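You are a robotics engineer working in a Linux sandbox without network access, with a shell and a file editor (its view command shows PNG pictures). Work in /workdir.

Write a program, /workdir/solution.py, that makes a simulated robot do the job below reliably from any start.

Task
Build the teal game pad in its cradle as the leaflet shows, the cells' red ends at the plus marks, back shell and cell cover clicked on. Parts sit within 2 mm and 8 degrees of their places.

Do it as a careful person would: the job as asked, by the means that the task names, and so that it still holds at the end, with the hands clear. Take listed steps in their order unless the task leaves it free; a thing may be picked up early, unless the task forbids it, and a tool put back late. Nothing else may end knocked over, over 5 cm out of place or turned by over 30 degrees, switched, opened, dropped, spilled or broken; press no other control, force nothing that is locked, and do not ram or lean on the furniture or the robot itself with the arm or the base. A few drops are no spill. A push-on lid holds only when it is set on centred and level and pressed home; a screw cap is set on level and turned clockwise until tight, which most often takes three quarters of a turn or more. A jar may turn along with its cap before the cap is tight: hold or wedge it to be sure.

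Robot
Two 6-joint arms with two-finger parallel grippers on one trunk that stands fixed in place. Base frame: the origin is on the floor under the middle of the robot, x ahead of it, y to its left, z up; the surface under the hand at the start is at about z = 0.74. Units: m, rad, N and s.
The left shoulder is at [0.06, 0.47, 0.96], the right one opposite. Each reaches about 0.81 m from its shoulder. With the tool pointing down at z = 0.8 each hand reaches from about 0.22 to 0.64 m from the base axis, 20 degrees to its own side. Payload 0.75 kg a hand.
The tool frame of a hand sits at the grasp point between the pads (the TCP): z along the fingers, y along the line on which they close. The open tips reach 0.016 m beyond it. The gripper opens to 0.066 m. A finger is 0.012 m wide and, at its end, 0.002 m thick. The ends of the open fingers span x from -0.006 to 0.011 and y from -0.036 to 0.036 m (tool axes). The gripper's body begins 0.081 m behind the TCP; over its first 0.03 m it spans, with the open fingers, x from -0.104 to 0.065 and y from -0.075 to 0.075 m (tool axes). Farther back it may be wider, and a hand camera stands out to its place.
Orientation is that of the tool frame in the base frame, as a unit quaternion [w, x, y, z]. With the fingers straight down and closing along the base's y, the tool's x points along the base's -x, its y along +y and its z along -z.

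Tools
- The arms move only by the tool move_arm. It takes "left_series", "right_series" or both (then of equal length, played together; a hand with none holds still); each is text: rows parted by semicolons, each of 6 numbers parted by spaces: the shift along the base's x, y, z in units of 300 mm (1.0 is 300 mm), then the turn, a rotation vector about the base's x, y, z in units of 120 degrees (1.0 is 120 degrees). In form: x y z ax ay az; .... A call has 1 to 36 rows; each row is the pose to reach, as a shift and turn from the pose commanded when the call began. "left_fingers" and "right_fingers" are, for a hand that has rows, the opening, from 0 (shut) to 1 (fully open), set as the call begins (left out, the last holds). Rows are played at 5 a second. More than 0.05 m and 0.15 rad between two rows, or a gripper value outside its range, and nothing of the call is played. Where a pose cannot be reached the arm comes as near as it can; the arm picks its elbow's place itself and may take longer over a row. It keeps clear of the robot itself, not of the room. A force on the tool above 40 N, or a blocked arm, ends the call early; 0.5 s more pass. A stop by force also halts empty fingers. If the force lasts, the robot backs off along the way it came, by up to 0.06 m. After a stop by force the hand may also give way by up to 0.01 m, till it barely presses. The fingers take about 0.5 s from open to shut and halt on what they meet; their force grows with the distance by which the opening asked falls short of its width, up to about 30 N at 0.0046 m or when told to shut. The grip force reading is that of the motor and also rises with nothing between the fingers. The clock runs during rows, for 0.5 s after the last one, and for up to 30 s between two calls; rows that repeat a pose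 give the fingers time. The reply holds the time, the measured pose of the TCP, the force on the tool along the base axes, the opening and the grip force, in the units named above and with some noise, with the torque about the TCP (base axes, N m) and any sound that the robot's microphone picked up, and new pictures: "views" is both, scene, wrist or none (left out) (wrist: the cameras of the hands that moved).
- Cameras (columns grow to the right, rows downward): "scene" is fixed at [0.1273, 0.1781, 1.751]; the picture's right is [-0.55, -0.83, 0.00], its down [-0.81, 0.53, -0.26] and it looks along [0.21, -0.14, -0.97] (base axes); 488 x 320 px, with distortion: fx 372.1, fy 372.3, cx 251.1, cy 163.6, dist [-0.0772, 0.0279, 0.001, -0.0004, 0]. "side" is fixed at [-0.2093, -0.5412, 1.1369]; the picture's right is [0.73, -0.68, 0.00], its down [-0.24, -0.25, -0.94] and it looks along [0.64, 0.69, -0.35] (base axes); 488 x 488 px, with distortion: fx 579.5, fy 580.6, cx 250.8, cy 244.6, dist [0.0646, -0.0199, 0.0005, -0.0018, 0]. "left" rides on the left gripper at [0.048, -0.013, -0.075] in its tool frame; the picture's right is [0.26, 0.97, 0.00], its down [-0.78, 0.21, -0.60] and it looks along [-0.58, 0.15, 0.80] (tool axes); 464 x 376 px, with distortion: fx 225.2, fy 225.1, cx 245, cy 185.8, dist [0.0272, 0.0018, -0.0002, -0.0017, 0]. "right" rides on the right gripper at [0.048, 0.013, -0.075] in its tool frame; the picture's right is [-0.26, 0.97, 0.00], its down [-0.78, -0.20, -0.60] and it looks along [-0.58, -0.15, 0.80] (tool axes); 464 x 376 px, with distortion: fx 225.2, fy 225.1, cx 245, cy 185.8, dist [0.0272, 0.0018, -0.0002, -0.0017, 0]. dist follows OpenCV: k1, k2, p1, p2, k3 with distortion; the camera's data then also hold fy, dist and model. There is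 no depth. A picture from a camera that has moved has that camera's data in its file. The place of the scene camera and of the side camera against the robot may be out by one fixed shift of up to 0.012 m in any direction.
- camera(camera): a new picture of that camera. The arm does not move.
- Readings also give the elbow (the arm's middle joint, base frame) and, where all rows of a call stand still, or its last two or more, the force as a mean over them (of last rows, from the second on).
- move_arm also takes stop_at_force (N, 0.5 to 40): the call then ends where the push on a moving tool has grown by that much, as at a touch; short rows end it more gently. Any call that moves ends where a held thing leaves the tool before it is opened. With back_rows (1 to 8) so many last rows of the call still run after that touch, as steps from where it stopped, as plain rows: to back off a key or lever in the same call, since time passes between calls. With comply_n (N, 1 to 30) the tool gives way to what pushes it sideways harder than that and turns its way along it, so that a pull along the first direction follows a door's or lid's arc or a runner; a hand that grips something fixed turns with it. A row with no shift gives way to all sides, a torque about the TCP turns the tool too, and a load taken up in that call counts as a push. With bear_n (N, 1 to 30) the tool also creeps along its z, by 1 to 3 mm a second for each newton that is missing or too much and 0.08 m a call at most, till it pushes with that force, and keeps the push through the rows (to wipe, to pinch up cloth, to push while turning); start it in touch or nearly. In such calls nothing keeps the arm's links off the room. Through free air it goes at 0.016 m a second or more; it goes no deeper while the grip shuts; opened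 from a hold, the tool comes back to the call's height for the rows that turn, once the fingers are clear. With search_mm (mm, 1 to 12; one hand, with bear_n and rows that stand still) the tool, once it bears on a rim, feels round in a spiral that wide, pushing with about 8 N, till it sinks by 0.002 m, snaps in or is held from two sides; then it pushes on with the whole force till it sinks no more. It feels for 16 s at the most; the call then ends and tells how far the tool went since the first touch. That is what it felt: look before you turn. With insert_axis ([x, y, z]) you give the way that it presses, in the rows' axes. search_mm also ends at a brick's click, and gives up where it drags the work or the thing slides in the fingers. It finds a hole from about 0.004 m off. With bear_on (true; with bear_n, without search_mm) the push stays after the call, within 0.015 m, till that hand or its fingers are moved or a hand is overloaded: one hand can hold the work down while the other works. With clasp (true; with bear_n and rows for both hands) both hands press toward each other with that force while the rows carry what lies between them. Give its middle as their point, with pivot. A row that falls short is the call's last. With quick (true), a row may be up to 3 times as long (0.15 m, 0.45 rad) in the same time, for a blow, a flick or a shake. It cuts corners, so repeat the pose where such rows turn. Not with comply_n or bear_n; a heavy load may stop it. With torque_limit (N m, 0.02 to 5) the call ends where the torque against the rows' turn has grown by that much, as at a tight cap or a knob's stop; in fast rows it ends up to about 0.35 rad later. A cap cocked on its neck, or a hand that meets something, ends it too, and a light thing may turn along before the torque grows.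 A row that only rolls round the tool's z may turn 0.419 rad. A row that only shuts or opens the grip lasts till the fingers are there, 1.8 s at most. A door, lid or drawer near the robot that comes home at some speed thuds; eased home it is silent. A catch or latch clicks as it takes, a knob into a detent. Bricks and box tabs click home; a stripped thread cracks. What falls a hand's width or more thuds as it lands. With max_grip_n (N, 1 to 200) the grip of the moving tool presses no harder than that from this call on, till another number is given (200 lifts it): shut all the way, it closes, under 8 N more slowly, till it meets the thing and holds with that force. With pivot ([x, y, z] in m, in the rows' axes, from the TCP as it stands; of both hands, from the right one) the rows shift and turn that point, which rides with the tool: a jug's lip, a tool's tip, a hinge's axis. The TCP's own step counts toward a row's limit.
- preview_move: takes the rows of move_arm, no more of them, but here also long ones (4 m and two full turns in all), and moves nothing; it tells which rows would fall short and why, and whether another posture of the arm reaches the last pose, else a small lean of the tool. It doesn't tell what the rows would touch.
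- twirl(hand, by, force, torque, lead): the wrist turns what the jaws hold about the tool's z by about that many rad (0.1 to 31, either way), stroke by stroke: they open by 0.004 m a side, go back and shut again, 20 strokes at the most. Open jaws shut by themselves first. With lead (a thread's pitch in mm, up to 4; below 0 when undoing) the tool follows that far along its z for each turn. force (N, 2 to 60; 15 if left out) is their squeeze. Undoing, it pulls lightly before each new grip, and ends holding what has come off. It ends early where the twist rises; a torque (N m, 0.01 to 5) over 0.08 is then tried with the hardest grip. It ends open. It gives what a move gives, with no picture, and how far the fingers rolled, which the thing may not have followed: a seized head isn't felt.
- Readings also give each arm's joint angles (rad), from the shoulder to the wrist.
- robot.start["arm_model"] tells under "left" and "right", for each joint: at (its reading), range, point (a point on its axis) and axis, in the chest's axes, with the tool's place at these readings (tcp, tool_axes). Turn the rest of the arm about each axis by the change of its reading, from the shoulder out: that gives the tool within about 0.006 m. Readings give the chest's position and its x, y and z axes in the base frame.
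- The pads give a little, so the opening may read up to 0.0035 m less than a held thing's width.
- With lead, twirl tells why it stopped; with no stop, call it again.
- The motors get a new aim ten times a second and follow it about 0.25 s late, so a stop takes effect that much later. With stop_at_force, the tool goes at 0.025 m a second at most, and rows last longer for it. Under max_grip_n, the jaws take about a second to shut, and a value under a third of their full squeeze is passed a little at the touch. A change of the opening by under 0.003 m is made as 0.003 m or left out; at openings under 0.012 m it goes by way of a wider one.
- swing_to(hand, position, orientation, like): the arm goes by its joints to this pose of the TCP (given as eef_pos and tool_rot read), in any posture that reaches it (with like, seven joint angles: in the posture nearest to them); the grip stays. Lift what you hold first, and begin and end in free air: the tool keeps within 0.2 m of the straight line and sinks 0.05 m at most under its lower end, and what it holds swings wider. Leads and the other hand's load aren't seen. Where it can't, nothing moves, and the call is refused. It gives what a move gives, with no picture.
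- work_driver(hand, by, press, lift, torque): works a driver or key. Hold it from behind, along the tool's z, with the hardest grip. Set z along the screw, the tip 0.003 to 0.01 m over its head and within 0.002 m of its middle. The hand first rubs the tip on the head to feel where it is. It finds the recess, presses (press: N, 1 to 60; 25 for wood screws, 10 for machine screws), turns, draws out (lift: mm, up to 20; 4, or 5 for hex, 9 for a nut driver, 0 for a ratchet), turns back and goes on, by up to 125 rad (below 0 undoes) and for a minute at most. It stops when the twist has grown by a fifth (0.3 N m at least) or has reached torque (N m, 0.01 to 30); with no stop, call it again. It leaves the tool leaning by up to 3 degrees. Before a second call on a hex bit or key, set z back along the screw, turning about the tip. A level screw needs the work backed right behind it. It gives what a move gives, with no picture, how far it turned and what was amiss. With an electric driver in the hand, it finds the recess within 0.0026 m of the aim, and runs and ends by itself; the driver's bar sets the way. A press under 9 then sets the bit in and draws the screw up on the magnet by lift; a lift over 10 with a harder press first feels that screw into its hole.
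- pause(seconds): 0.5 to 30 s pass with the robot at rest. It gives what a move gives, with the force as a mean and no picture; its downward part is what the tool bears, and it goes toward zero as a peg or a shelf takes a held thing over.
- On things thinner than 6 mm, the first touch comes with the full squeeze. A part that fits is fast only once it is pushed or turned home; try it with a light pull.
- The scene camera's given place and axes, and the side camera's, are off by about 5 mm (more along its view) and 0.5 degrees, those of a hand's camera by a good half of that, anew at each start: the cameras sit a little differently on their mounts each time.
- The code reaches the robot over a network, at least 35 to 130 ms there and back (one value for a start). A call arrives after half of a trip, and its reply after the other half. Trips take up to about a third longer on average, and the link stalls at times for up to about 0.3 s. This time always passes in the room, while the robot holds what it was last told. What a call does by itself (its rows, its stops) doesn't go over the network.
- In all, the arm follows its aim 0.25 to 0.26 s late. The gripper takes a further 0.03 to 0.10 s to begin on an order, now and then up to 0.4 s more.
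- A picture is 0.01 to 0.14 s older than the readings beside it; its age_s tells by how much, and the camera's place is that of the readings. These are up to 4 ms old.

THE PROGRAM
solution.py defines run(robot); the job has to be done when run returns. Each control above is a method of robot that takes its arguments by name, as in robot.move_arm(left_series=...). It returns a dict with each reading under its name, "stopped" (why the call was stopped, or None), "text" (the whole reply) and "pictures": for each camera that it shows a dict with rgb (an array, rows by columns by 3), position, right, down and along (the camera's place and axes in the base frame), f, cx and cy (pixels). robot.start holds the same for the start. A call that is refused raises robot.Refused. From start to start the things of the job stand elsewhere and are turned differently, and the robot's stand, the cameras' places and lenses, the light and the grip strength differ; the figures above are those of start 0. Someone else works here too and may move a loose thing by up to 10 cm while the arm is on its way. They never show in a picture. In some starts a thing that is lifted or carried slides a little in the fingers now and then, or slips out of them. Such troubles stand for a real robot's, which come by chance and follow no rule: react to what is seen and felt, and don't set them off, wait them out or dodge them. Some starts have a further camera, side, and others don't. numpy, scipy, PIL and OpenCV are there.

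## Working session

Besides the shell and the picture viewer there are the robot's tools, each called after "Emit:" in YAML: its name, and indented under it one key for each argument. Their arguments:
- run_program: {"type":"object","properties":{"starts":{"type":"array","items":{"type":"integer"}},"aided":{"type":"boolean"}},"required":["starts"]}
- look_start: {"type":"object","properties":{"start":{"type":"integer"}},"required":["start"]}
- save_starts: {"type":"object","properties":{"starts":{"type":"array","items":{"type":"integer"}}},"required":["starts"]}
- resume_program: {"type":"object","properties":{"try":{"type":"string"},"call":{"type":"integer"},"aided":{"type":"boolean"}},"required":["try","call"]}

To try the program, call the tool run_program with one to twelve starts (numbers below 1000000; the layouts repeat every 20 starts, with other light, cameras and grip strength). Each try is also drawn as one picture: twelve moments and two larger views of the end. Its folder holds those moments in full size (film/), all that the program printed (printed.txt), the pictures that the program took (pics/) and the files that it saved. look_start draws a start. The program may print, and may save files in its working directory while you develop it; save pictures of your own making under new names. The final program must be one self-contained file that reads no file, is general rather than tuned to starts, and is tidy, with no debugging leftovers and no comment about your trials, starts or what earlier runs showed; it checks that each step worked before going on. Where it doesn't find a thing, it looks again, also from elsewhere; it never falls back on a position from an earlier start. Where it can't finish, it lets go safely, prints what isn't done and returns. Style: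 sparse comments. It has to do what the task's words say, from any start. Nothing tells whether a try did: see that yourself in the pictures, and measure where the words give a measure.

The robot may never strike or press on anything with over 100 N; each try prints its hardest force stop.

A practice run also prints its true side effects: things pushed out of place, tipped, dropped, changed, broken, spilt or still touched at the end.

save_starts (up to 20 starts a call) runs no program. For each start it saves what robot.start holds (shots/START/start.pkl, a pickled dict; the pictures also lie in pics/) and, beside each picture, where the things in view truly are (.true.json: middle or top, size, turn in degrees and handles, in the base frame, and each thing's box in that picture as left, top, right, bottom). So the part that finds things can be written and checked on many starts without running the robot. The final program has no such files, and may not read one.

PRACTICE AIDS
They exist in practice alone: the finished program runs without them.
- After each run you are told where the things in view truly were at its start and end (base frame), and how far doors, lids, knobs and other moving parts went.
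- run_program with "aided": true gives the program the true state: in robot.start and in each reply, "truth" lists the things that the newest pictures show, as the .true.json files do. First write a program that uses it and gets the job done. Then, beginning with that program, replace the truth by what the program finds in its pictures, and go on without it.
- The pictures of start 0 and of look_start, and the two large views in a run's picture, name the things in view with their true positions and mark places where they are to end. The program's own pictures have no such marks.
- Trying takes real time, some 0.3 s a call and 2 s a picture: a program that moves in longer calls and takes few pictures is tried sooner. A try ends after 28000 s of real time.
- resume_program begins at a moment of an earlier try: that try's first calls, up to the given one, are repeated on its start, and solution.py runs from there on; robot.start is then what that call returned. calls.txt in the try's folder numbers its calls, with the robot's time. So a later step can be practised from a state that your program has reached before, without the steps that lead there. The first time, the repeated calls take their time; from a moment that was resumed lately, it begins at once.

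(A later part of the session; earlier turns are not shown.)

View /workdir/sheet.png

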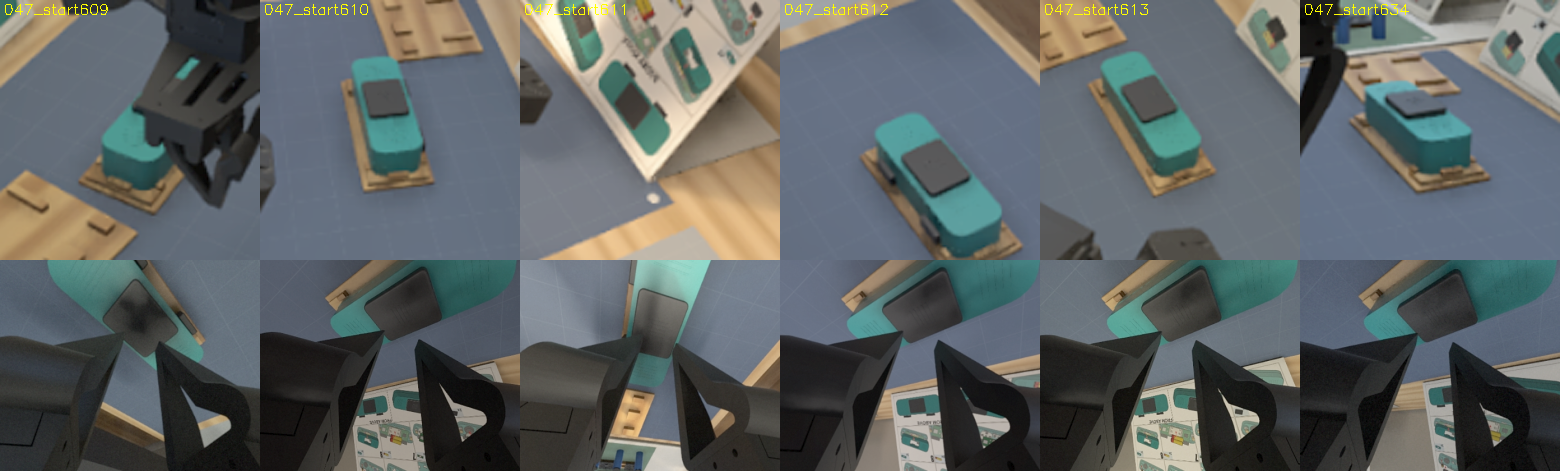

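View /workdir/runs/047_start634/film.png

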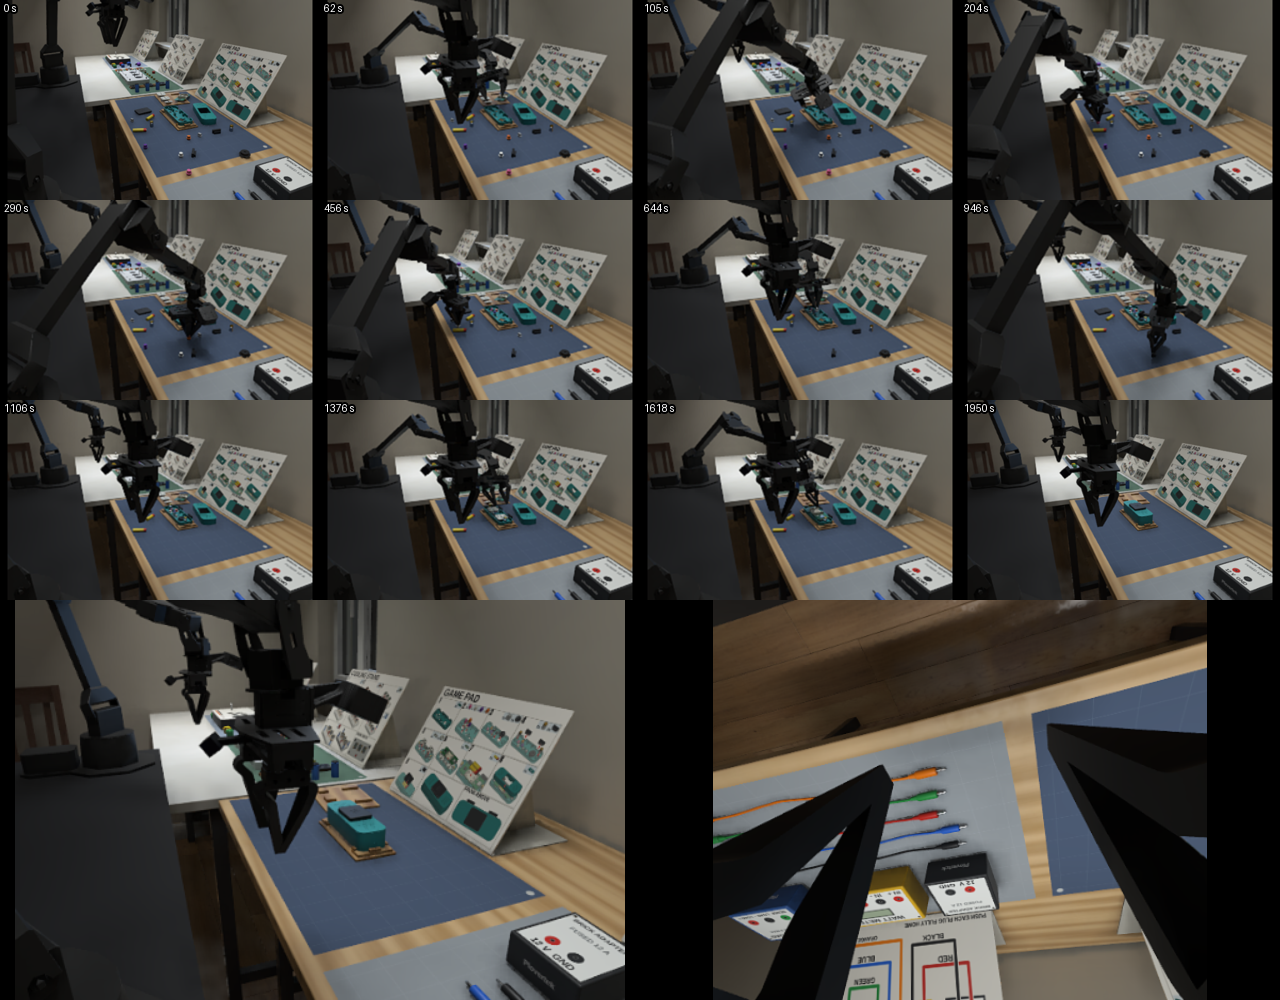

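```bash
cd /workdir && ls runs/047_start634/film; for s in 609 610 611 612 613 634; do echo == $s; tail -3 runs/047_start$s/calls.txt | cut -c1-260; done
```

```text
00_0s.png
01_62s.png
02_105s.png
03_204s.png
04_290s.png
05_456s.png
06_644s.png
07_946s.png
08_1106s.png
09_1376s.png
10_1618s.png
11_1950s.png
== 609
604 1683.0 s move_arm
605 1688.4 s move_arm
606 1689.7 s move_arm
== 610
660 1843.5 s move_arm
661 1847.1 s move_arm
662 1848.6 s move_arm
== 611
594 1634.1 s move_arm
595 1638.3 s move_arm
596 1639.7 s move_arm
== 612
688 1957.0 s move_arm
689 1960.6 s move_arm
690 1962.0 s move_arm
== 613
729 2041.1 s move_arm
730 2044.8 s move_arm
731 2046.2 s move_arm
== 634
682 1944.9 s move_arm
683 1948.5 s move_arm
684 1949.9 s move_arm
```

```bash
cd /workdir && sed -n 1,400p src/i_job.py
```

```text
# ---------------------------------------------------------------- the job

SHELL_FLOOR = TABLE + 14.6
EMPTY = 0.8
OVERVIEW = ((270, 330, -15), (420, 330, -10), (540, 330, 5), (520, 130, 10), (420, 90, -10), (270, 90, -15))
SHELL_VIEWS = ((50, 10, 0, 210), (165, 10, 15, 180), (100, 0, -20, 160), (-20, -15, -15, 160), (-85, 0, 20, 170), (-160, 20, 0, 160))
CHECK_VIEWS = ((180, 27), (0, 38), (90, 36), (-90, 36))
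SURVEY = ((150, 270), (0, 270), (-150, 270), (-150, 130), (-150, 0), (150, 130), (150, 0),
          (170, -140), (170, -280), (110, -390), (0, -270), (-20, -400), (-150, -400), (-150, -270), (-150, -140), (0, -140))


def slanted(azimuth, slant):
    return spin(Z * np.radians(azimuth)) @ spin(-Y * np.radians(slant)) @ -Z


def landmark(find):
    kind, T = find.thing.kind, settled(find.thing)
    return T, looseness(kind, T, 30, 0.5, 0.2, 10), [seen for seen in find.sightings if seen.support > 0.45]


def repose(views):
    for view in views:
        view.pose = view.arm.tool_at(view.q) @ view.arm.mount


class Insertion:
    """Steers a load into its seat by eye; where it lands on a rim, it is wiggled under a light push.

    Shifts are given outward from the arm's shoulder and across that."""

    def __init__(self, job, arm, step, seat):
        self.job, self.arm, self.step, self.seat, self.thing = job, arm, step, seat, arm.load
        outward = unit((carry(job.front.pose, seat[:3, 3]) - arm.shoulder) * (1, 1, 0))
        self.axes, self.at = np.c_[outward, np.cross(Z, outward), Z], None
        self.bias = (-0.9 if step.kind is BACK else -0.3, 0)

    def tool(self, height, shift=None, turn=(0, 0, 0)):
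        shift = self.bias if shift is None else shift
        return nudged(self.job.front.pose @ self.seat, np.r_[self.axes @ (*shift, height), turn]) @ inverse(self.arm.hold)

    def hover(self, height):
        return self.tool(self.step.stroke + height)

    def look(self, radius=0.0):
        """How far the load is off its seat."""
        if not self.job.watch_load(self.arm, widely=radius > 0) and radius:
            raise Setback(f'the {self.thing.kind.name} slid in the fingers')
        self.job.watch_base(self.arm, self.step.base, radius)
        error = difference(self.thing.pose, self.job.front.pose @ self.seat)
        trace('  ' + __import__('sys')._getframe(1).f_code.co_name.upper(), self.thing.kind.name, np.r_[error[:3] @ self.axes, error[3:] * 57], self.arm.force @ self.axes)  # dev
        self.at = error[:3] @ self.axes
        return self.at

    def wiggle(self, height, count):
        kind, slack, phase = self.thing.kind, self.step.slack, np.arange(1, 33) / 32
        swell = np.sin(np.pi * phase) ** 0.6
        sways = np.c_[(-1) ** count * (1 + 0.5 * count) * np.sin(2 * np.pi * phase), (4 + count) * swell * np.sin(10 * np.pi * phase)]
        twist = 0.07 * count if kind is CROSS else min(0.05, 0.7 / kind.shape.radius) * (kind.turns != ROUND)
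        turns = np.outer(twist * swell * np.sin(7 * np.pi * phase), Z)
        tools = [self.tool(max(height - drop, slack - 2), *sway) for drop, *sway in zip(1.8 + 1.7 * phase, sways, turns)]
        tools += [self.tool(max(height - drop, slack - 3), (0, 0)) for drop in (3.8, 4.4)]
        self.arm.follow(list(self.arm.joints_for(np.array(tools))), free=False, look=True)
        return self.look()

    def lower(self, height):
        self.arm.go(self.tool(height), 1, rest=2, free=False, look=True)
        return self.look()

    def descend(self, entered, deepest):
        """Lowers the load to the deepest height, or till it stalls below the height at which it has entered."""
        step = self.step
        height, stalls = step.stroke + 1.5, 0
        for _ in range(8):
            aim = height - 4 if height > step.slack + 4.5 else step.slack - 1
            before, height = height, (self.wiggle(height, stalls) if stalls else self.lower(aim))[2]
            stalls = 0 if height < (before - 1.2 if stalls else aim + 1.4) else stalls + 1
            if height < (entered if stalls else deepest) or stalls > (0 if step.fit == 'snap' else 2) or self.aside > 3.8:
                break

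    @property
    def aside(self):
        return np.hypot(*self.at[:2])

    def sink(self):
        """Tells whether the load went in."""
        step = self.step
        self.descend(0.45 * step.stroke, step.slack + 1.2)
        for _ in range(3 * (step.kind is BACK)):
            if self.aside > 1.3 or self.at[2] > step.stroke + 1:
                self.lower(max(self.at[2] - 3, 0.5))
        return self.aside < 3 and self.at[2] < (step.stroke + 3 if step.fit == 'snap' else 0.6 * step.stroke)

    def run(self):
        arm, hides_base = self.arm, self.thing.kind is BACK
        if hides_base:
            arm.travel(shifted(self.hover(27), -50 * X), look=True)
            self.look(5)
        arm.travel(self.hover(22), look=True)
        self.look(0 if hides_base else 5)
        for attempt in range(5):
            if attempt:
                arm.relax()
                arm.go(lifted(arm.tool, 8), 2, free=False)
                arm.go(self.hover(14), 3, look=True)
                self.look(3)
            for height in (9, 5, 1.5):
                arm.go(self.hover(height), 4 if height > 5 else 1.5, look=True)
                self.look()
            if self.sink():
                return
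        raise Setback(f'the {self.thing.kind.name} does not go in')


class Driving(Insertion):
    """A tight part would slide in the fingers if it were pushed onto the rim, so the push stays light till it begins to sink.

    From then on it is never lifted, as the shell would come along."""

    def shove(self, newtons):
        self.arm.go(self.tool(max(self.at[2] - 4, -1)), 1, free=False)
        self.arm.push(newtons, look=True)
        return self.look()

    def enters(self):
        landed, deep = self.at[2], self.step.stroke - 2.6
        for stalls in range(3):
            if stalls:
                self.wiggle(self.at[2], stalls)
            if (self.aside < 1.8 or self.at[2] < deep) and self.shove(15)[2] < max(landed - 1, deep + 0.4 * stalls):
                return True
        return False

    def sink(self):
        self.descend(self.step.stroke - 0.9, self.step.stroke - 0.9)
        if self.at[2] > self.step.stroke - 0.3 or not self.enters():
            return False
        if self.shove(23)[2] > 0.2:
            self.shove(31)
        return True


class Hooking(Insertion):
    """A shoulder key dips its low corner into the notch, is drawn against the wall, then along it, then down.

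    Shifts are given toward the key's low side and away from the shell."""

    def __init__(self, job, arm, step, seat):
        super().__init__(job, arm, step, seat)
        self.axes = job.front.pose[:3, :3] * (arm.sign, 1, 1)

    def hover(self, height):
        inward = 0.25 * min(height, 12) + 0.3
        return self.tool(self.step.stroke + height, (inward - 3.2, 1.5 - inward), np.radians(-1.2 * self.arm.sign) * Z)

    def slide(self, *target, sway=0.0):
        phase = np.linspace(0, 1, 25 if sway else 3 + int(np.linalg.norm(target - self.at)))[1:]
        tools = []
        for (*shift, height), wave in zip(self.at + np.outer(phase, target - self.at), sway * np.sin(6 * np.pi * phase)):
            turn = np.radians((1.2 + 0.5 * wave) * Z + np.clip(6.5 - height, 0, 3) * self.axes[:, 1])
            tools.append(self.tool(height, np.add(shift, wave), -self.arm.sign * turn))
        self.arm.follow(self.arm.creep(tools), rest=2, free=False, look=True)
        return self.look()

    def sink(self):
        any(self.slide(-3.2, 1.5, height)[2] < 10.2 for height in (9.1, 7.9, 6.7))
        if self.at[2] > 11.8 or self.slide(-2.2, -2.3, 8.3)[1] < -1.9:
            return False
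        if self.at[2] > 8.4 and not any(self.slide(-2.5, -1.3, height)[2] < 8.4 for height in (6.9, 5.5, 4.1)):
            return False
        if not any(self.slide(along, -1.4, 6.3)[0] > -1.2 for along in (1.5, 3)):
            return False
        sway = 0
        for _ in range(5):
            along, out, height = self.at
            if height < 3.1 or sway > 3 or max(abs(along), abs(out)) > 2.2:
                break
            sway += 1.5 * (self.slide(along + 0.4, out - 0.5, max(height - 5, 1 - sway / 2), sway=sway)[2] > height - 1.5)
        return self.at[2] < 4.8 and abs(self.at[1]) < 2.2


class Job:
    def __init__(self, robot):
        self.robot = robot
        self.arms = [Arm(robot, side) for side in ('left', 'right')]
        self.busy = self.front = self.surveyed = self.mat = self.bare = self.grasp = self.width = None
        self.things, self.last_seen, self.leads, self.flaws, self.snaps_before = [], {}, [], [], 0

    # ------------------------------------------------------------ looking

    def use(self, arm):
        if self.busy not in (None, arm):
            self.busy.travel(self.busy.home)
        self.busy = arm

    def view_from(self, arm, T):
        self.use(arm)
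        arm.travel(T, look=True, opening=FULL_GAP)
        return arm.picture

    def view_of(self, target, distance=160, ray=slanted(0, 12)):
        options = [(*viewpoint(arm, target, distance, ray), arm) for arm in self.arms]
        _, T, arm = min(options, key=lambda option: option[0] + 0.7 * (option[2] is not self.busy))
        return self.view_from(arm, T)

    def survey(self):
        """Calibrates the arms and cameras on the front shell and on the parts that it finds."""
        for arm in self.arms:
            arm.swing(arm.joints_for(arm.home))
        views = []
        for arm in self.arms[::-1]:
            own = [self.view_from(arm, aimed((x, -arm.sign * y, 925), 0, lean)) for x, y, lean in OVERVIEW]
            arm.mount = measure_mount(own, arm.nominal_mount)
            for view in own:
                mask_fingers(view, arm.mount, view.gap)
            views += own
        repose(views)
        self.set_mat(views)
        shell = self.find_shell(views)
        for x, y in SURVEY:
            views.append(self.view_of(np.r_[self.mat + (x, y), TABLE], 190))
        balance(views, self.mat)
        self.things = [self.front, Thing(CRADLE, self.front.pose, local=np.eye(4))]
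        marks = find_parts(views, self.mat, self.things, [[SQUARE, CELL, CROSS, MOTOR, KEYS['pink'], KEYS['purple']]])
        self.surveyed = levelled(calibrate(self.arms, [shell] + [landmark(find) for find in marks if find.score > 0.45])[0])
        self.move_shell(self.surveyed)
        trace('calib2', self.front.pose[:3, 3], heading(self.front.pose), [a.errors * 1000 for a in self.arms])  # dev
        repose(views)
        self.set_mat(views)
        groups = [[BACK], [BOARD, SQUARE, COVER], [NARROW, CELL, CROSS], [SHOULDER, MOTOR, MENU, *KEYS.values()]]
        for find in find_parts(views, self.mat, self.things, groups):
            find.thing.sure = find.score > 0.46
            self.things.append(find.thing)
        dump(what='survey', mat=self.mat, front=self.front.pose, things=[(t.kind.name, t.pose) for t in self.things], arms=[(a.mount, a.errors) for a in self.arms])  # dev

    def set_mat(self, views):
        balance(views, self.arms[0].mat)
        self.mat, self.bare = find_mat(views)
        for arm in self.arms:
            arm.mat = self.mat

    def find_shell(self, views):
        """Looks at the front shell from all round with both hands and returns it as a landmark."""
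        area = np.linalg.norm(BENCH - self.mat, axis=2) < 65
        spots = likely_spots(views, FRONT, [lifted(np.eye(4), SHELL_FLOOR - TABLE)], TABLE, area, 1)
        if not spots:
            raise Setback('the front shell is not on the mat')
        T = expected = turned(Z, -90, spots[0][0][:3, 3])
        trace('mat', self.mat, 'shell', T[:3, 3])  # dev
        prior, seen = doubt(30, 0.5, 0.1, 5), []
        for arm in self.arms:
            outward = np.degrees(np.arctan2(*(T[:3, 3] - arm.shoulder)[1::-1]))
            for roll, lean, side, distance in SHELL_VIEWS * 2:
                count = sum(s.picture.arm is arm for s in seen)
                if count == len(SHELL_VIEWS):
                    break
                ray = spin(Z * np.radians(outward)) @ spin(X * np.radians(side)) @ slanted(0, lean + 15)
                view = self.view_from(arm, viewpoint(arm, T[:3, 3], distance, ray, outward + roll)[1])
                views.append(view)
                guesses = [lifted(T, rise) @ turned(Z, yaw) for yaw in ((-9, -6, -3, 0, 3, 6, 9) if count < 3 else (0,))
                           for rise in ((-10, 0, 10) if count < 1 else (0,))]
                start = max((sweep(view, FRONT.shape, U, 40 if count < 2 else 12) for U in guesses), key=lambda item: item[0])[1]
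                sighting = fit(view, FRONT.shape, start, doubt(30, 30, 10, 10), (6, 4, 3, 2, 1.5, 1, 0.8, 0.8))
                trace('shell', arm.side, sighting.support, sighting.count)  # dev
                if sighting.support > 0.45 and sighting.count > 150:
                    seen.append(sighting)
                    T, = calibrate(self.arms, [(expected, prior, seen)])
            if count < 3:
                raise Setback('the front shell cannot be made out')
        repose(views)
        self.front = Thing(FRONT, T, local=np.eye(4))
        trace('calib', T[:3, 3], heading(T), [a.errors * 1000 for a in self.arms])  # dev
        return expected, prior, seen

    def move_shell(self, T):
        for thing in self.things:
            if thing.local is not None:
                thing.pose = T @ thing.local

    def in_shell(self, point):
        return (abs(carry(inverse(self.front.pose), point)[:2]) < (95, 45)).all()

    def sight(self, picture, thing, prior, radius=0.0, mean=None):
        others = screens(self.things, thing)
        start = sweep(picture, thing.kind.shape, thing.pose, radius, others)[1] if radius else thing.pose
        seen = fit(picture, thing.kind.shape, start, prior, (3, 2, 1.5, 1, 0.8, 0.8), others, thing.pose if mean is None else mean)
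        shown(seen, thing)  # dev
        return seen

    def watch_base(self, arm, kind, radius=0.0):
        """Finds the shell anew; the cradle and the surveyed place keep the fit from settling on wrong edges."""
        base = next(thing for thing in self.things if thing.kind is kind and thing.local is not None)
        picture, others, usual = arm.picture, screens(self.things, base), self.surveyed @ base.local
        whole, prior = CRADLED if kind is FRONT else kind.shape, doubt(3, 2, 0.3, 1) if radius else doubt(0.7, 0.5, 0.2, 0.3)

        def fitted(shape, start, *spreads):
            return fit(picture, shape, start, prior, spreads, others, levelled(start))

        def apart(seen, T):
            return np.linalg.norm(difference(seen.pose, T)[:3])

        def worth(seen):
            return seen.support - 0.025 * max(apart(seen, usual) - 1, 0)

        seen = fitted(kind.shape, base.pose, 3, 2, 1.5, 1, 0.8, 0.8)
        if radius or worth(seen) < 0.66:
            starts = base.pose, usual, sweep(picture, whole, usual, radius + 4, others)[1]
            rough = max((fitted(whole, start, 3, 2, 1.5, 1) for start in starts), key=worth)
            fine = fitted(kind.shape, rough.pose, 1.5, 1, 0.8, 0.8)
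            if apart(seen, fine.pose) > 2.5 or worth(fine) > worth(seen):
                seen = fine
        shown(seen, base)  # dev
        trace('   base', seen.support, seen.support, seen.count, difference(seen.pose, usual) * [1, 1, 1, 57, 57, 57])  # dev
        if worth(seen) > 0.33 and seen.count > 40:
            self.move_shell(seen.pose @ inverse(base.local))
        elif radius:
            self.move_shell(self.surveyed)

    def watch_load(self, arm, loose=0.5, widely=True):
        """Finds how the load sits between the fingers; tells whether that is still about as it was taken."""
        thing, axes, expected = arm.load, both(arm.tool[:3, :3]), arm.tool @ arm.hold
        if arm.gap < EMPTY:
            raise Setback(f'the {thing.kind.name} left the fingers')

        def sight(turn, slack, twist, radius):
            thing.pose = arm.tool @ turned(Y, turn, TIP) @ pose(-TIP) @ arm.hold
            prior = axes @ np.diag(np.r_[slack, 0.5, slack, np.radians([0.6, twist, 0.6])] ** -2.0) @ axes.T
            ray = np.r_[unit(thing.middle - arm.picture.pose[:3, 3]), 0, 0, 0]
            prior += looseness(thing.kind, thing.pose, 99, 99, 99, 99) + 40 * np.outer(ray, ray)
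            return self.sight(arm.picture, thing, prior, radius)

        def slide(hold, grasp):
            return np.linalg.norm(difference(inverse(hold) @ pose(TIP), grasp @ pose(TIP)).reshape(2, 3), axis=1)

        def worth(seen):
            return seen.evidence - slide(inverse(arm.tool) @ seen.pose, inverse(arm.hold)) @ (0.4, 9)

        seen = sight(0, loose, 1, 0)
        if seen.support < 0.45:
            tries = [(0, 3, 1.5, 4)] + widely * [(0, 4, 1.5, 13), *((turn, 4, 5, 13) for turn in (-12, 12, -25, 25))]
            wide = max(itertools.starmap(sight, tries), key=worth)
            if worth(wide) > 1.15 * seen.evidence + 6 and wide.support > seen.support + 0.04:
                seen = wide
        trace('   held', seen.support, seen.count, axes.T @ difference(seen.pose, expected) * [1, 1, 1, 57, 57, 57])  # dev
        thing.pose = seen.pose if seen.support > thing.kind.clarity else expected
        arm.hold = inverse(arm.tool) @ thing.pose
        return seen.support > 0.24 and arm.holds(self.width) and (slide(arm.hold, self.grasp) < (3.5, 0.15)).all()

    def read_turn(self, thing):
        """The cross key shows its turn only by the square post on its back."""
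        moment = 0
        for azimuth in (0, 120, 240):
            view = self.view_of(thing.middle, 125, slanted(azimuth, 13))
            seen = self.sight(view, thing, looseness(CROSS, thing.pose, 8, 0.5, 0.5, 1), 10)
            if seen.support > CROSS.clarity:
                thing.pose = seen.pose
                moment += squareness(view, seen.pose @ pose(16 * Z))
        trace('   turn', np.degrees(np.angle(moment)) / 4, abs(moment))  # dev
        thing.pose = thing.pose @ turned(Z, np.degrees(np.angle(moment)) / 4)
        if thing.pose[2, 3] < TABLE + 2.5:
            thing.pose = settled(thing)

    def forget(self, thing):
        self.things.remove(thing)
        self.last_seen[thing.kind] = thing.pose

    def scan(self, kind, start, setbacks):
        """Looks for a part close to the start, then round about, then over the whole bench; leads that came to nothing count less."""
        near, turn = np.r_[self.mat if start is None else start[:2], TABLE], CHANCE.uniform(0, 360)
        rounds = [(60, [(near, 150, slanted(turn + azimuth, 22)) for azimuth in (0, 120, 240)]),
                  (170, [(near + spin(Z * np.radians(turn + 60 * k)) @ X * 85, 170, slanted(turn, 12)) for k in range(6)]),
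                  (999, [(np.r_[self.mat + at + CHANCE.uniform(-30, 30, 2), TABLE], 180, slanted(turn, 12)) for at in SURVEY])]
        rivals, views = (MENU, KEYS['white']) if kind in (MENU, KEYS['white']) else (kind,), []
        for radius, looks in rounds[2 * (start is None):]:
            for target, *look in looks:
                views.append(self.view_of(np.maximum(target, (TRUNK + 30, -999, 0)), *look))
                if self.in_shell(target):
                    views[-1].pose = self.surveyed @ self.locate(views[-1], FRONT)[1]
            self.move_shell(self.surveyed)
            balance(views, self.mat)
            area = search_area(self.mat, [thing for thing in self.things if thing.local is None], 0.9)
            area *= np.linalg.norm(BENCH - near[:2], axis=2) < radius
            for lead in self.leads[-3:]:
                area[footprint(lead, 24)] *= 0.82
            finds = [find for rival in rivals for anyhow in (False, True) for find in search(views, rival, self.things, area, anyhow)]
            finds = [find for find in assign(finds, self.things, needed) if find.thing.kind is kind]
            trace('seek', kind.name, radius, *[f'{f.score:.2f}@{f.thing.middle.round(1)} up{f.thing.pose[2, 2]:.2f}' for f in finds[:3]])  # dev
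            if finds and finds[0].score > max({60: 0.43, 170: 0.46, 999: 0.3}[radius] - 0.02 * setbacks, 0.27):
                thing = finds[0].thing
                thing.sure = radius < 999 or finds[0].score > 0.5 or np.linalg.norm((thing.middle - near)[:2]) < 10
                return thing
        raise Setback(f'no {kind.name} is to be seen')

    def seek(self, kind, setbacks):
        """Finds a missing part, with a second look if it lies far from where it was.

        A small key looks nearly the same upside down, so it is taken to point as it did before."""
        last = self.last_seen.pop(kind, None)
        start = None if last is None else carry(last, kind.shape.middle)
```

```bash
cd /workdir && sed -n 400,733p src/i_job.py; cat dev/off.py
```

```text
        start = None if last is None else carry(last, kind.shape.middle)
        thing = self.scan(kind, start, setbacks)
        if last is None or np.linalg.norm((thing.middle - start)[:2]) > 22:
            thing = self.scan(kind, thing.middle, setbacks)
        if last is not None and kind in SMALL_KEYS and thing.pose[:3, 2] @ last[:3, 2] < -0.7:
            thing.pose = end_for_end(thing)
        self.things.append(thing)
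        self.leads += [Thing(kind, thing.pose)] * bool(thing.sure)
        return thing

    def free_spots(self, thing):
        """Spots of bare mat with room for the thing and the fingers, each nearest to a handy place."""
        taken = cv2.blur(self.bare, (5, 5)) < 0.35
        taken |= (abs(BENCH - self.mat) > MAT / 2).any(2)
        for other in self.things:
            if other is not thing:
                taken |= footprint(other, 0)
        room = PITCH * cv2.distanceTransform((~taken).astype(np.uint8), cv2.DIST_L2, 5)
        spots = BENCH[room >= min(thing.kind.shape.radius + 18, 0.9 * room.max())]
        return [spots[np.linalg.norm(spots - handy, axis=1).argmin()] for handy in ((310, 0), (350, 150), (350, -150), (450, 260), (450, -260))]

    # ------------------------------------------------------------ handling

    def room(self, thing, tool, width):
        """The opening for which the fingers have room beside the thing."""
        return width + Relief([other for other in self.things if other is not thing], thing.middle).stroke(tool, width)

    def pick(self, plan):
        arm, thing, kind = plan.arm, plan.thing, plan.thing.kind
        self.use(arm)
        known = thing.pose = plan.pick @ inverse(plan.grasp)
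        thing.local = None
        prior = looseness(kind, known, 8, *((2, 3) if kind is BOARD else (0.5, 0.5)), 8)
        top = carry(known, kind.shape.corners)[:, 2].max() - carry(plan.pick, TIP)[2]

        def look(radius):
            seen = self.sight(arm.picture, thing, prior, radius, known)
            trace('   see', seen.support, seen.count, difference(seen.pose, thing.pose) * [1, 1, 1, 57, 57, 57])  # dev
            if seen.support > kind.clarity and seen.count > 25:
                thing.pose = seen.pose
            elif radius > 2:
                self.forget(thing)
                raise Setback(f'the {kind.name} is not where it was')
            return both(arm.tool[:3, :3]).T @ difference(thing.pose @ plan.grasp, arm.tool)

        opening = plan.width + 5 if kind is CROSS else self.room(thing, plan.pick, plan.width)
        arm.travel(lifted(plan.pick, top + 28), look=True, opening=opening + 3, max_grip_n=kind.squeeze)
        look(10)
        if (np.linalg.norm(difference(thing.pose, known).reshape(2, 3), axis=1) > (7, 0.17)).any():
            return False
        for attempt in range(4):
            if attempt:
                arm.go(lifted(arm.tool, top + 14), 3, look=True)
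                look(2)
            for height in (top + 8, top + 2.5, 0):
                arm.go(lifted(thing.pose @ plan.grasp, height), 4 if height > top + 5 else 1.5, free=height > 0, look=True, opening=opening)
                miss = look(2 * (height > top + 5))
            if (abs(miss[:3]) < np.array([1.2 + kind.shape.radius / 40, 2, 1.1]) * (1 + attempt / 4)).all():
                break
            trace('   miss', miss)  # dev
        with contextlib.suppress(Setback):
            arm.stay(6, opening=0)
        trace('   gap', arm.gap, plan.width, arm.reply[arm.side + '_grasp_force'], 'miss', miss * [1, 1, 1, 57, 57, 57])  # dev
        width = plan.width if plan.seats else min(kind.grasps[1], key=lambda width: abs(width - 1.3 - arm.gap))
        if arm.astray or not arm.holds(width) or abs(miss[2]) > 3:
            self.forget(thing)
            self.let_go(arm, max(arm.gap + 6, opening))
            raise Setback(f'the grip on the {kind.name} failed')
        arm.load, arm.hold = thing, nudged(inverse(plan.grasp), miss * (1, 0, 1, 0, 1, 0))
        self.grasp, self.width, self.leads = plan.grasp, width, []
        if kind not in (BOARD, SQUARE, NARROW):
            self.bare[footprint(thing, 12)] = 1
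        arm.go(lifted(arm.tool, 20), 6, look=True)
        self.watch_load(arm, 1)
        return True

    def let_go(self, arm, opening):
        arm.relax()
        arm.stay(4, opening=opening)
        if arm.gap < arm.opening - 1:
            trace('   blocked', arm.gap, arm.opening)  # dev
            arm.stay(3, opening=min(arm.opening - 3, arm.gap - 1))
        arm.load = None
        arm.go(lifted(arm.tool, 30), 5, free=False, look=True)

    def put_down(self, arm, goal):
        thing = arm.load
        arm.travel(lifted(goal @ inverse(arm.hold), 15), look=True)
        self.watch_load(arm)
        arm.go(lifted(goal @ inverse(arm.hold), 5), 2.5)
        arm.go(lifted(goal @ inverse(arm.hold), -1), 1.5, rest=2, free=False)
        thing.pose = shifted(goal, (arm.tool @ arm.hold - goal)[:3, 3] * (1, 1, 0))
        self.let_go(arm, self.room(thing, arm.tool, max(self.width, arm.gap)))

    def set_aside(self, arm):
        kind, spots = arm.load.kind, self.free_spots(arm.load)
        rests = np.vstack([rest @ kind.symmetries[:1 if rest[2, 2] > 0.99 else None] for rest in kind.rests])
        goals = np.vstack([turned(Z, yaw, (*spot, TABLE)) @ rests for spot in spots for yaw in range(0, 360, 15)])
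        tools = goals @ inverse(arm.hold)
        cost = np.minimum(strain(arm, tools) + strain(arm, lifted(tools, 65)), 99) + 10 * tools[:, 2, 2]
        cost += np.tile([kind.tumble(rest) / 12 for rest in rests], len(goals) // len(rests))
        cost += 200 * (carry_all(tools, HAND_CORNERS)[..., 2].min(1) < TABLE - 2)
        for share in np.array_split(np.arange(len(goals)), len(spots)):
            cost[share] += Relief([thing for thing in self.things if thing is not arm.load], goals[share[0], :3, 3]).clash(kind.shape, goals[share])
        self.put_down(arm, goals[cost.argmin()])

    def press(self, thing, newtons, whim):
        """Presses straight down on the middle of a part with the fingertips."""
        kind, anyhow = thing.kind, range(0, 360, 15)
        top = np.r_[thing.middle[:2], carry(thing.pose, kind.shape.corners)[:, 2].max() + 2.5]
        yaws, opening = {BACK: ((90, 270), FULL_GAP), CELL: ((0, 180), 4), COVER: (anyhow, 28), SQUARE: (anyhow, 16),
                         NARROW: ((90, 270), 16), SHOULDER: ((90, 270), 4)}.get(kind, (anyhow, 3))
        tools = np.array([aimed(top, heading(self.front.pose) + yaw, lean) @ turned(X, side) @ pose(-TIP)
                          for yaw in yaws for lean in range(-40, 41, 4) for side in ((-20, -10, 0, 10, 20) if opening < 5 else (0,))])
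        costs = np.array([strain(arm, lifted(tools, -20)) + strain(arm, lifted(tools, 40)) + 30 * tools[:, 2, 2]
                          + (arm is not self.busy) for arm in self.arms])
        which, k = np.unravel_index((costs + whim * CHANCE.random(costs.shape)).argmin(), costs.shape)
        arm, local = self.arms[which], inverse(self.front.pose) @ tools[k]
        dip = top[2] - carry(tools[k], on_fingers(finger_section(TIP[2]), opening))[..., 2].min()
        self.use(arm)
        arm.travel(lifted(tools[k], dip + 25), look=True, opening=opening)
        self.watch_base(arm, {CELL: BOARD, BACK: BACK, COVER: BACK}.get(kind, FRONT), 4)
        for height in (10, 4, -1.5):
            arm.go(lifted(self.front.pose @ local, height + dip * (kind is not CELL)), 1.5 + height / 4 * (height > 0), free=height > 0)
        trace(' PRESS', kind.name, arm.side, angle(tools[k][:3, 2], -Z), dip)  # dev
        with contextlib.suppress(Setback):
            arm.push(newtons)
        arm.travel(lifted(tools[k], dip + 30), look=True)

    def locate(self, view, base):
        """The view with its camera's pose in the shell's frame, as the base in the picture tells it."""
        self.watch_base(view.arm, base, 4)
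        return view, inverse(self.front.pose) @ view.pose

    def misfit(self, thing, step, cameras):
        """Measures a part in the views; tells how far it is off its pose, in units of what may pass.

        A small key that sits low is upside down."""
        kind, others = thing.kind, screens(self.things, thing)
        for view, camera in cameras.items():
            view.pose = self.front.pose @ camera
        balance(list(cameras), self.mat)
        views = list(cameras) if len(cameras) <= 5 else ranked(list(cameras), thing.middle, kind.shape.radius, others)[:5]
        find = max((examine(views, kind, lifted(thing.pose, rise * step.stroke), others, 3, 5) for rise in (0, 0.5, 1)), key=lambda find: find.score)
        if kind in SMALL_KEYS:
            upside_down = examine(views, kind, lifted(end_for_end(thing), -1.5), others, 3, 5)
            low = (thing.middle - find.thing.middle)[2] > (0.9 if kind is MENU else 0.45)
            if low or upside_down.score * upside_down.evidence > 1.33 * find.score * find.evidence:
                find = upside_down
        error = both(self.front.pose[:3, :3]).T @ difference(*(T @ pose(kind.shape.middle) for T in (find.thing.pose, thing.pose)))
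        trace(' CHECK', kind.name, find.score, error * [1, 1, 1, 57, 57, 57], [round(float(s.support), 2) for s in find.sightings])  # dev
        dump(what='check', kind=kind.name, error=error, score=find.score, cameras=list(cameras.values()))  # dev
        if step.fit == 'tight' and error[2] < 0:
            error[2] /= 2
        return find, error / step.margins

    def inspect(self, thing, step, seat):
        """Looks at a part in its seat from several sides and returns its misfit."""
        thing.pose, thing.local, thing.sure = self.front.pose @ seat, seat, False
        cameras = dict([self.locate(self.busy.picture, step.base)])
        for pair in (CHECK_VIEWS[:2], CHECK_VIEWS[2:]):
            cameras.update(self.locate(self.view_of(thing.middle, 125, slanted(*look)), step.base) for look in pair)
            find, error = self.misfit(thing, step, cameras)
            if find.score > 0.5 and (np.delete(abs(error), [2] * (step.fit == 'snap')) < 0.75).all():
                break
        if find.score < thing.least:
            self.forget(thing)
            raise Setback(f'the {thing.kind.name} is not in its seat')
        thing.pose, thing.local, thing.sure = find.thing.pose, inverse(self.front.pose) @ find.thing.pose, True
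        return error

    def review(self, kinds):
        """Makes sure that the seated parts of these kinds are still in place, before another one hides them."""
        trace('REVIEW')  # dev
        cameras = dict(self.locate(self.view_of(carry(self.front.pose, (x, 5, 0)), 135, slanted(*look)), FRONT)
                       for x in (-45, 45) for look in CHECK_VIEWS)
        for thing in [thing for thing in self.things if thing.step and thing.kind in kinds]:
            find, error = self.misfit(thing, thing.step, cameras)
            if find.score < thing.least or (abs(error) > 1.15).any():
                step, thing.step = thing.step, None
                self.view_of(thing.middle, 125)
                self.secure(thing, step, thing.local)

    def secure(self, thing, step, seat):
        """Checks the part in its seat, and presses it home where it lies true but high, or has not clicked.

        A cover that lies low and will not click is upside down."""
        presses, leeway, proud, askew = {'loose': (1, 0.3, -1, 1.4), 'tight': (3, 0.3, 0, 2.2), 'snap': (3, 0, 2.5, 1.4)}[step.fit]
        for attempt in range(presses + 1):
            if step.fit == 'snap' and self.snaps > self.snaps_before:
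                break
            error = self.inspect(thing, step, seat)
            home = (abs(error) < 1 + leeway * attempt).all()
            if home and step.fit != 'snap':
                break
            entered = (error * step.margins)[2] < step.stroke + proud and abs(np.delete(error, 2)).max() < askew
            if entered and attempt < presses and thing.kind is not BOARD:
                self.press(thing, 11 if step.fit == 'loose' else 35, 3 * attempt)
            elif home and thing.kind is COVER:
                thing.pose = end_for_end(thing)
                raise Setback('the cover is upside down')
            elif home or entered and step.fit == 'tight':
                self.flaws.append(f'{thing.kind.name} fully home')
            else:
                raise Setback(f'the {thing.kind.name} does not sit right')
        thing.step, thing.local, self.leads, self.snaps_before = step, seat, [], self.snaps
        self.move_shell(self.front.pose)

    @property
    def snaps(self):
        return sum(arm.snaps for arm in self.arms)

    def place(self, plan, step):
        arm, thing = plan.arm, plan.thing
        goal = lifted(inverse(self.front.pose) @ plan.put @ inverse(plan.grasp), -step.slack)
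        {SHOULDER: Hooking, MOTOR: Driving}.get(thing.kind, Insertion)(self, arm, step, goal).run()
        self.let_go(arm, plan.width + 4 if thing.kind is SQUARE else self.room(thing, arm.tool, plan.width))
        self.secure(thing, step, step.nearest_seat(goal))

    def plan(self, thing, step, detour, whim):
        goals, spots = np.array([step.goals(self.front.pose, arm) for arm in self.arms]), self.free_spots(thing)
        if thing.kind in FLAT and thing.kind.tumble(thing.pose) > 135:
            return plan_toppling(self.arms, self.things, thing, spots, whim)
        return plan_transfer(self.arms, self.things, thing, goals, spots, detour, whim)

    def relay(self, plan):
        fallen = plan.thing.kind.tumble(plan.pick @ inverse(plan.grasp)) > FALLEN
        self.put_down(plan.arm, plan.put @ inverse(plan.grasp))
        if fallen:
            self.forget(plan.thing)

    def clear_away(self, things):
        """Moves the first of these loose things that can be moved to a free spot."""
        for thing in things:
            plan = self.plan(thing, next(step for step in STEPS if step.kind is thing.kind), -99, 0.5)
            told(plan)  # dev
            if np.isfinite(plan.cost) and not plan.seats:
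                if self.pick(plan):
                    self.relay(plan)
                return

    def fetch(self, step, setbacks):
        """Looks for a part that is missing; it may lie in its seat, or under the board."""
        try:
            thing = self.seek(step.kind, setbacks)
        except Setback:
            self.leads = []
            self.clear_away([thing for thing in self.things if thing.kind is BOARD and not thing.step and thing.middle[2] > TABLE + 10])
            raise
        seat = step.nearest_seat(inverse(self.front.pose) @ thing.pose)
        if (abs(difference(self.front.pose @ seat, thing.pose)) < (3, 3, step.stroke + 3, 0.3, 0.3, 0.3)).all():
            thing.least = 0.3
            self.secure(thing, step, seat)

    def advance(self, step, setbacks):
        """Takes a part one leg nearer to its seat."""
        loose = [thing for thing in self.things if thing.kind is step.kind and not thing.step]
        if not loose or step.kind in self.last_seen:
            return self.fetch(step, setbacks)
        loose = [thing for thing in loose if not covered(thing, self.things)] or loose
        loose = [thing for thing in loose if self.in_shell(thing.middle)] or loose
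        if step.kind is CROSS and loose[0].sure and loose[0].pose[2, 2] > 0.9:
            self.read_turn(loose[0])
        plan = min((self.plan(thing, step, 3 + setbacks, 0.5 * setbacks) for thing in loose), key=lambda plan: plan.cost + 3 * (not plan.thing.sure))
        told(plan)  # dev
        if not plan.thing.sure:
            self.forget(plan.thing)
        elif not np.isfinite(plan.cost):
            self.clear_away(obstacles(self.arms, self.things, plan.thing))
            self.forget(plan.thing)
            raise Setback(f'the {step.kind.name} cannot be reached')
        elif self.pick(plan):
            self.place(plan, step) if plan.seats else self.relay(plan)

    def recover(self):
        """Leaves the working hand empty, with its load put down or noted as lost."""
        arm = self.busy
        arm.stay(6)
        if arm.gap > EMPTY and not arm.opening:
            self.set_aside(arm)
        else:
            arm.load.pose = arm.tool @ arm.hold
            self.forget(arm.load)
            self.let_go(arm, self.width + 4)

    def open_steps(self):
        return [step for step in STEPS if not any(thing.step is step for thing in self.things)]

    def build(self):
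        tries, setbacks, reviewed = dict.fromkeys(STEPS, 0), dict.fromkeys(STEPS, 0), set()
        while self.open_steps() and tries[step := self.open_steps()[0]] + setbacks[step] < 36:
            checkpoint(self)  # dev
            try:
                if self.busy.load:
                    self.recover()
                if step.hides and step not in reviewed:
                    self.review(step.hides)
                    reviewed.add(step)
                self.advance(step, setbacks[step])
            except (Setback, self.robot.Refused) as setback:
                print(f'{step.kind.name}: {setback}')
                trace('SETBACK', setback)  # dev
                setbacks[step] += 1
                if setbacks[step] > 8: break  # dev
            tries[step] += 1

    def finish(self):
        """Lets go and takes the hands clear."""
        for arm in sorted(self.arms, key=lambda arm: arm is not self.busy):
            for _ in range(3):
                with contextlib.suppress(Setback, self.robot.Refused):
                    if arm.load:
                        self.recover()
                    arm.travel(arm.home)
                    break


def run(robot):
    robot = Recorder(robot)  # dev
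    job = Job(robot)
    if restore(job): job.survey = lambda: 0  # dev
    skip_steps()  # dev
    for _ in range(3):
        try:
            job.survey()
        except (Setback, robot.Refused) as setback:
            print(f'survey: {setback}')
        else:
            job.build()
            break
    job.finish()
    left = [step.kind.name for step in job.open_steps()] + job.flaws
    print('Not done: ' + ', '.join(left) if left else 'The game pad is built.')
    print('real', round(time.time() - _T0), 'cpu', round(time.process_time()), 'sim', job.busy.reply['clock'], 'MB', __import__('resource').getrusage(0).ru_maxrss // 1024)  # dev
exec(open('/workdir/dev/eng.py').read())
import os
def dump(**k): pass
def told(p): pass
def shotfiles(run):
    return sorted([f for f in glob.glob(f'/workdir/runs/{run}/pics/*.png') if f.endswith(('left.png','right.png'))],key=lambda f:int(os.path.basename(f).split('_')[0]))
def number(f): return int(os.path.basename(f).split('_')[0])
def shot(f):
    c=json.load(open(f[:-3]+'json'));c['rgb']=cv2.imread(f)[:,:,::-1].copy();return c
def blank(gap=0.066):
    r={'stopped':None,'clock':0}
    for s in ('left','right'): r.update({s+'_finger_gap':gap,s+'_force':[0,0,0],s+'_joint angles':[0.5,0.2,0,1.5,0,1.4,0.5]})
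    return r
class Fake:
    Refused=ValueError
    def __init__(s,run): s.files=[f for f in shotfiles(run) if number(f)>0]; s.start=blank()
    def swing_to(s,**k): return blank()
    def move_arm(s,views='none',**k): return blank()
def offline(run):
    cache=f'/workdir/tmp/{run}.pkl'
    robot=Fake(run);job=Job(robot)
    def view_from(arm,T):
        f=robot.files.pop(0);side=f.split('_')[-1][:-4];arm=job.arms[side=='right'];job.busy=arm
        r=blank();r['pictures']={side:shot(f)};return arm.note(r)
    job.view_from=view_from
    src=open('/workdir/dev/rec.py').read()
    g=globals();exec(src[src.index('KINDS ='):src.index('def restore')],g)
    if os.path.exists(cache): load_state(job,pickle.load(open(cache,'rb')));return job
    job.survey();g['_CALLS']=[0];os.chdir('/workdir/tmp');checkpoint(job);os.rename('states/0.pkl',cache);os.chdir('/workdir');print('next',robot.files[0])
    return job
def view(job,run,n,gap=66):
    f,=[f for f in shotfiles(run) if number(f)==n];side=f.split('_')[-1][:-4];arm=job.arms[side=='right']
    r=blank(gap/1000);r['pictures']={side:shot(f)};job.busy=arm;return arm.note(r)
```

```bash
cd /workdir && cat dev/x15.py; cat dev/eng.py | head -30; grep -n "^STEPS" -A22 src/e_parts.py; grep -n "^def fit" -A45 src/c_vision.py
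```

```text
def restore(job):
    if job.robot.start['clock'] < 1: return False
    n = os.getcwd().split('_start')[-1].split('_')[0]
    state = pickle.load(open(f'/workdir/tmp/044_start{n}.pkl', 'rb'))
    load_state(job, state)
    for arm in job.arms:
        arm.encoder_bias = np.zeros(6); arm.note(job.robot.start); arm.lose_aim()
    job.things = [t for t in job.things if t.kind in (FRONT, CRADLE, BACK, COVER) or job.bare.__setitem__(footprint(t, 12), 1 if t.kind not in (SQUARE, NARROW) else 0)]
    job.things += [Thing(s.kind, job.surveyed @ s.seat, s, s.seat) for s in STEPS[:17]]
    STEPS[17].hides = ()
    if job.robot.start['clock'] > 1300 and n == '606':
        back, = [t for t in job.things if t.kind is BACK]
        job.bare[footprint(back, 12)] = 1
        job.forget(back)
    return True
def skip_steps(): pass
import sys,glob,pickle,json,time
for _f in sorted(glob.glob('/workdir/src/*.py')):
    exec(compile(open(_f).read(),_f,'exec'))
def trace(*a): pass
def record(*a): pass
def shown(*a): pass
np.set_printoptions(precision=2,suppress=True,linewidth=200)
def getviews(run):
    out=[]
    for l in pickle.load(open(f'/workdir/runs/{run}/log.pkl','rb')):
        if l['tag']=='view':
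            p=Picture(l['r']['pictures'][l['side']]);p.side=l['side'];p.r=l['r'];p.cmd=l['cmd'];p.run=run;p.gap=l['r'][l['side']+'_finger_gap']*1000;out.append(p)
    return out
def loadpic(path):
    c=json.load(open(path.replace('.png','.json')));c['rgb']=cv2.imread(path)[:,:,::-1].copy();return Picture(c)
def draw(p,items,s=3,box=None,gam=0.7,col=(0,0,255),rot=True):
    im=(255*(p.rgb[:,:,::-1]/255.)**gam).astype(np.uint8)
    x0,y0,x1,y1=[int(v) for v in box] if box is not None else (0,0,*p.size)
    M=np.array([[s,0,-s*x0+(s-1)/2],[0,s,-s*y0+(s-1)/2]],float)
    im=cv2.warpAffine(im,M,(int((x1-x0)*s),int((y1-y0)*s)),flags=cv2.INTER_CUBIC)
    for it in items:
        if isinstance(it,tuple):
            sh,T=it[:2];k=visible_edges(p,sh,T,it[2] if len(it)>2 else ());uv=p.project(carry(T,sh.points[k]))
        else: uv=it
        for u in uv@M[:,:2].T+M[:,2]:
            if 0<=u[0]<im.shape[1]-1 and 0<=u[1]<im.shape[0]-1: im[int(u[1]):int(u[1])+2,int(u[0]):int(u[0])+2]=col
    return im[::-1,::-1].copy() if rot else im
def tile(ims,cols,out='/workdir/tmp/a.png'):
    H=max(i.shape[0] for i in ims);W=max(i.shape[1] for i in ims)
    ims=[cv2.copyMakeBorder(i,0,H-i.shape[0],0,W-i.shape[1],0) for i in ims]
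182:STEPS = [*(Step(KEYS[colour], pose((*at, -6)), 6, slack=0.7) for colour, at in KEY_HOLES.items()),
183-         *(Step(MENU, pose((x, -10, -5.2)), 5.2) for x in (-12, 12)), Step(CROSS, pose((43, 0, -6)), 6),
184-         *(Step(MOTOR, pose((x, 0, 0)), 6.6, 'tight') for x in (-74.5, 74.5)),
185-         *(Step(SHOULDER, pose((x, 30.9, 1.5)), 12, slack=3.2, tilt=10.5) for x in (-46, 46)),
186-         Step(SQUARE, pose((-43, 0, 8.5)), 4.5, hides=(*SMALL_KEYS, CROSS, MOTOR, SHOULDER)),
187-         Step(SQUARE, pose((43, 0, 8.5)), 3), Step(NARROW, pose((0, -10, 8.5)), 4.5),
188-         Step(BOARD, pose((0, 0, 12.9)), 6, hides=(SQUARE, NARROW, MOTOR, SHOULDER)),
189-         *(Step(CELL, turned(Y, 90, (-0.5, y, 23.7)), 8, 'snap', BOARD) for y in (5.55, -12.05)),
190-         Step(BACK, pose((0, 0, 10.5)), 3, 'snap', hides=(BOARD, MOTOR)),
191-         Step(COVER, pose((0, 0, 32.3)), 2.2, 'snap', BACK)]
192-
193-
194-@dataclass(eq=False)
195-class Thing:
196-    """A part with its pose, which is also kept in the shell's frame once it is there, and the least score at which it passes as seated."""
197-    kind: Kind
198-    pose: np.ndarray
199-    step: Step = None
200-    local: np.ndarray = None
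201-    sure: bool = True
202-    least: float = 0.47
203-
204-    @property
154:def fit(picture, shape, start, prior, spreads=(4, 2.5, 1.5, 1, 0.8), others=(), mean=None):
155-    """Moves the shape from its start till its edges lie on the picture's; all poses are in the base frame."""
156-    back = inverse(picture.pose)
157-    axes = both(back[:3, :3])
158-    T, mean, prior = back @ start, back @ (start if mean is None else mean), axes @ prior @ axes.T
159-    others = [(other, back @ U) for other, U in others]
160-    for index, spread in enumerate(spreads):
161-        if index % 2 == 0:
162-            k = distinct_edges(picture, shape, T, visible_edges(picture, shape, T, others))
163-            if len(k) < 12:
164-                return Sighting(picture, start, np.zeros((6, 6)), 0.0, 0)
165-            k = k[::len(k) // 600 + 1]
166-        for _ in range(2):
167-            offset, weight, J = edge_equations(picture, T, shape.points[k], shape.tangents[k], spread)
168-            step, pull = np.zeros(6), prior @ difference(mean, T)
169-            for _ in range(3):
170-                w = weight / (1 + ((offset - J @ step) / (0.6 * spread + 0.1)) ** 2) ** 2
171-                H = J.T @ (J * w[:, None])
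172-                step = np.linalg.solve(H + prior, J.T @ (w * offset) + pull)
173-            T = nudged(T, step)
174-    merit, uv = weight * np.exp(-0.5 * ((offset - J @ step) / 0.7) ** 2), picture.project(carry(T, shape.points[k]))
175-    evidence = ((merit - 0.1) / cKDTree(uv).query_ball_point(uv, 1.8, return_length=True)).sum()
176-    return Sighting(picture, picture.pose @ T, axes.T @ H @ axes, merit.mean(), len(k), evidence)
177-
178-
179-def sweep(picture, shape, T, radius, others=()):
180-    """The level shift of T within the radius at which its edges best meet the picture's: (merit, pose)."""
181-    back = inverse(picture.pose)
182-    k = visible_edges(picture, shape, back @ T, [(other, back @ U) for other, U in others])
183-    if len(k) < 12:
184-        return 0.0, T
185-    k = k[::len(k) // 120 + 1]
186-    P, uv, normals = edge_frames(picture, back @ T, shape.points[k], shape.tangents[k])
187-    motion = np.stack([picture.project(P + back[:3, axis]) - uv for axis in (0, 1)])
188-    pitch = 1.5 / np.linalg.norm(motion, axis=2).mean()
189-    line = np.arange(-(radius // pitch), radius // pitch + 1) * pitch
190-    shifts = np.stack(np.meshgrid(line, line), -1).reshape(-1, 2)
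191-    shifts = shifts[np.linalg.norm(shifts, axis=1) <= radius]
192-    at = np.clip(uv + 0.5 + np.tensordot(shifts, motion, 1), 0, picture.size - 1).astype(int)
193-    direction = np.round(np.arctan2(normals[:, 1], normals[:, 0]) * 8 / np.pi).astype(int) % 8
194-    column, row = at[..., 0], at[..., 1]
195-    merit = np.where(picture.masked[row, column], 50, picture.edge_maps[direction, row, column]).mean(1) / 255
196-    merit *= 1 - 0.08 * (shifts ** 2).sum(1) / max(radius, 1) ** 2
197-    best = merit.argmax()
198-    return merit[best], shifted(T, np.r_[shifts[best], 0])
199-
```

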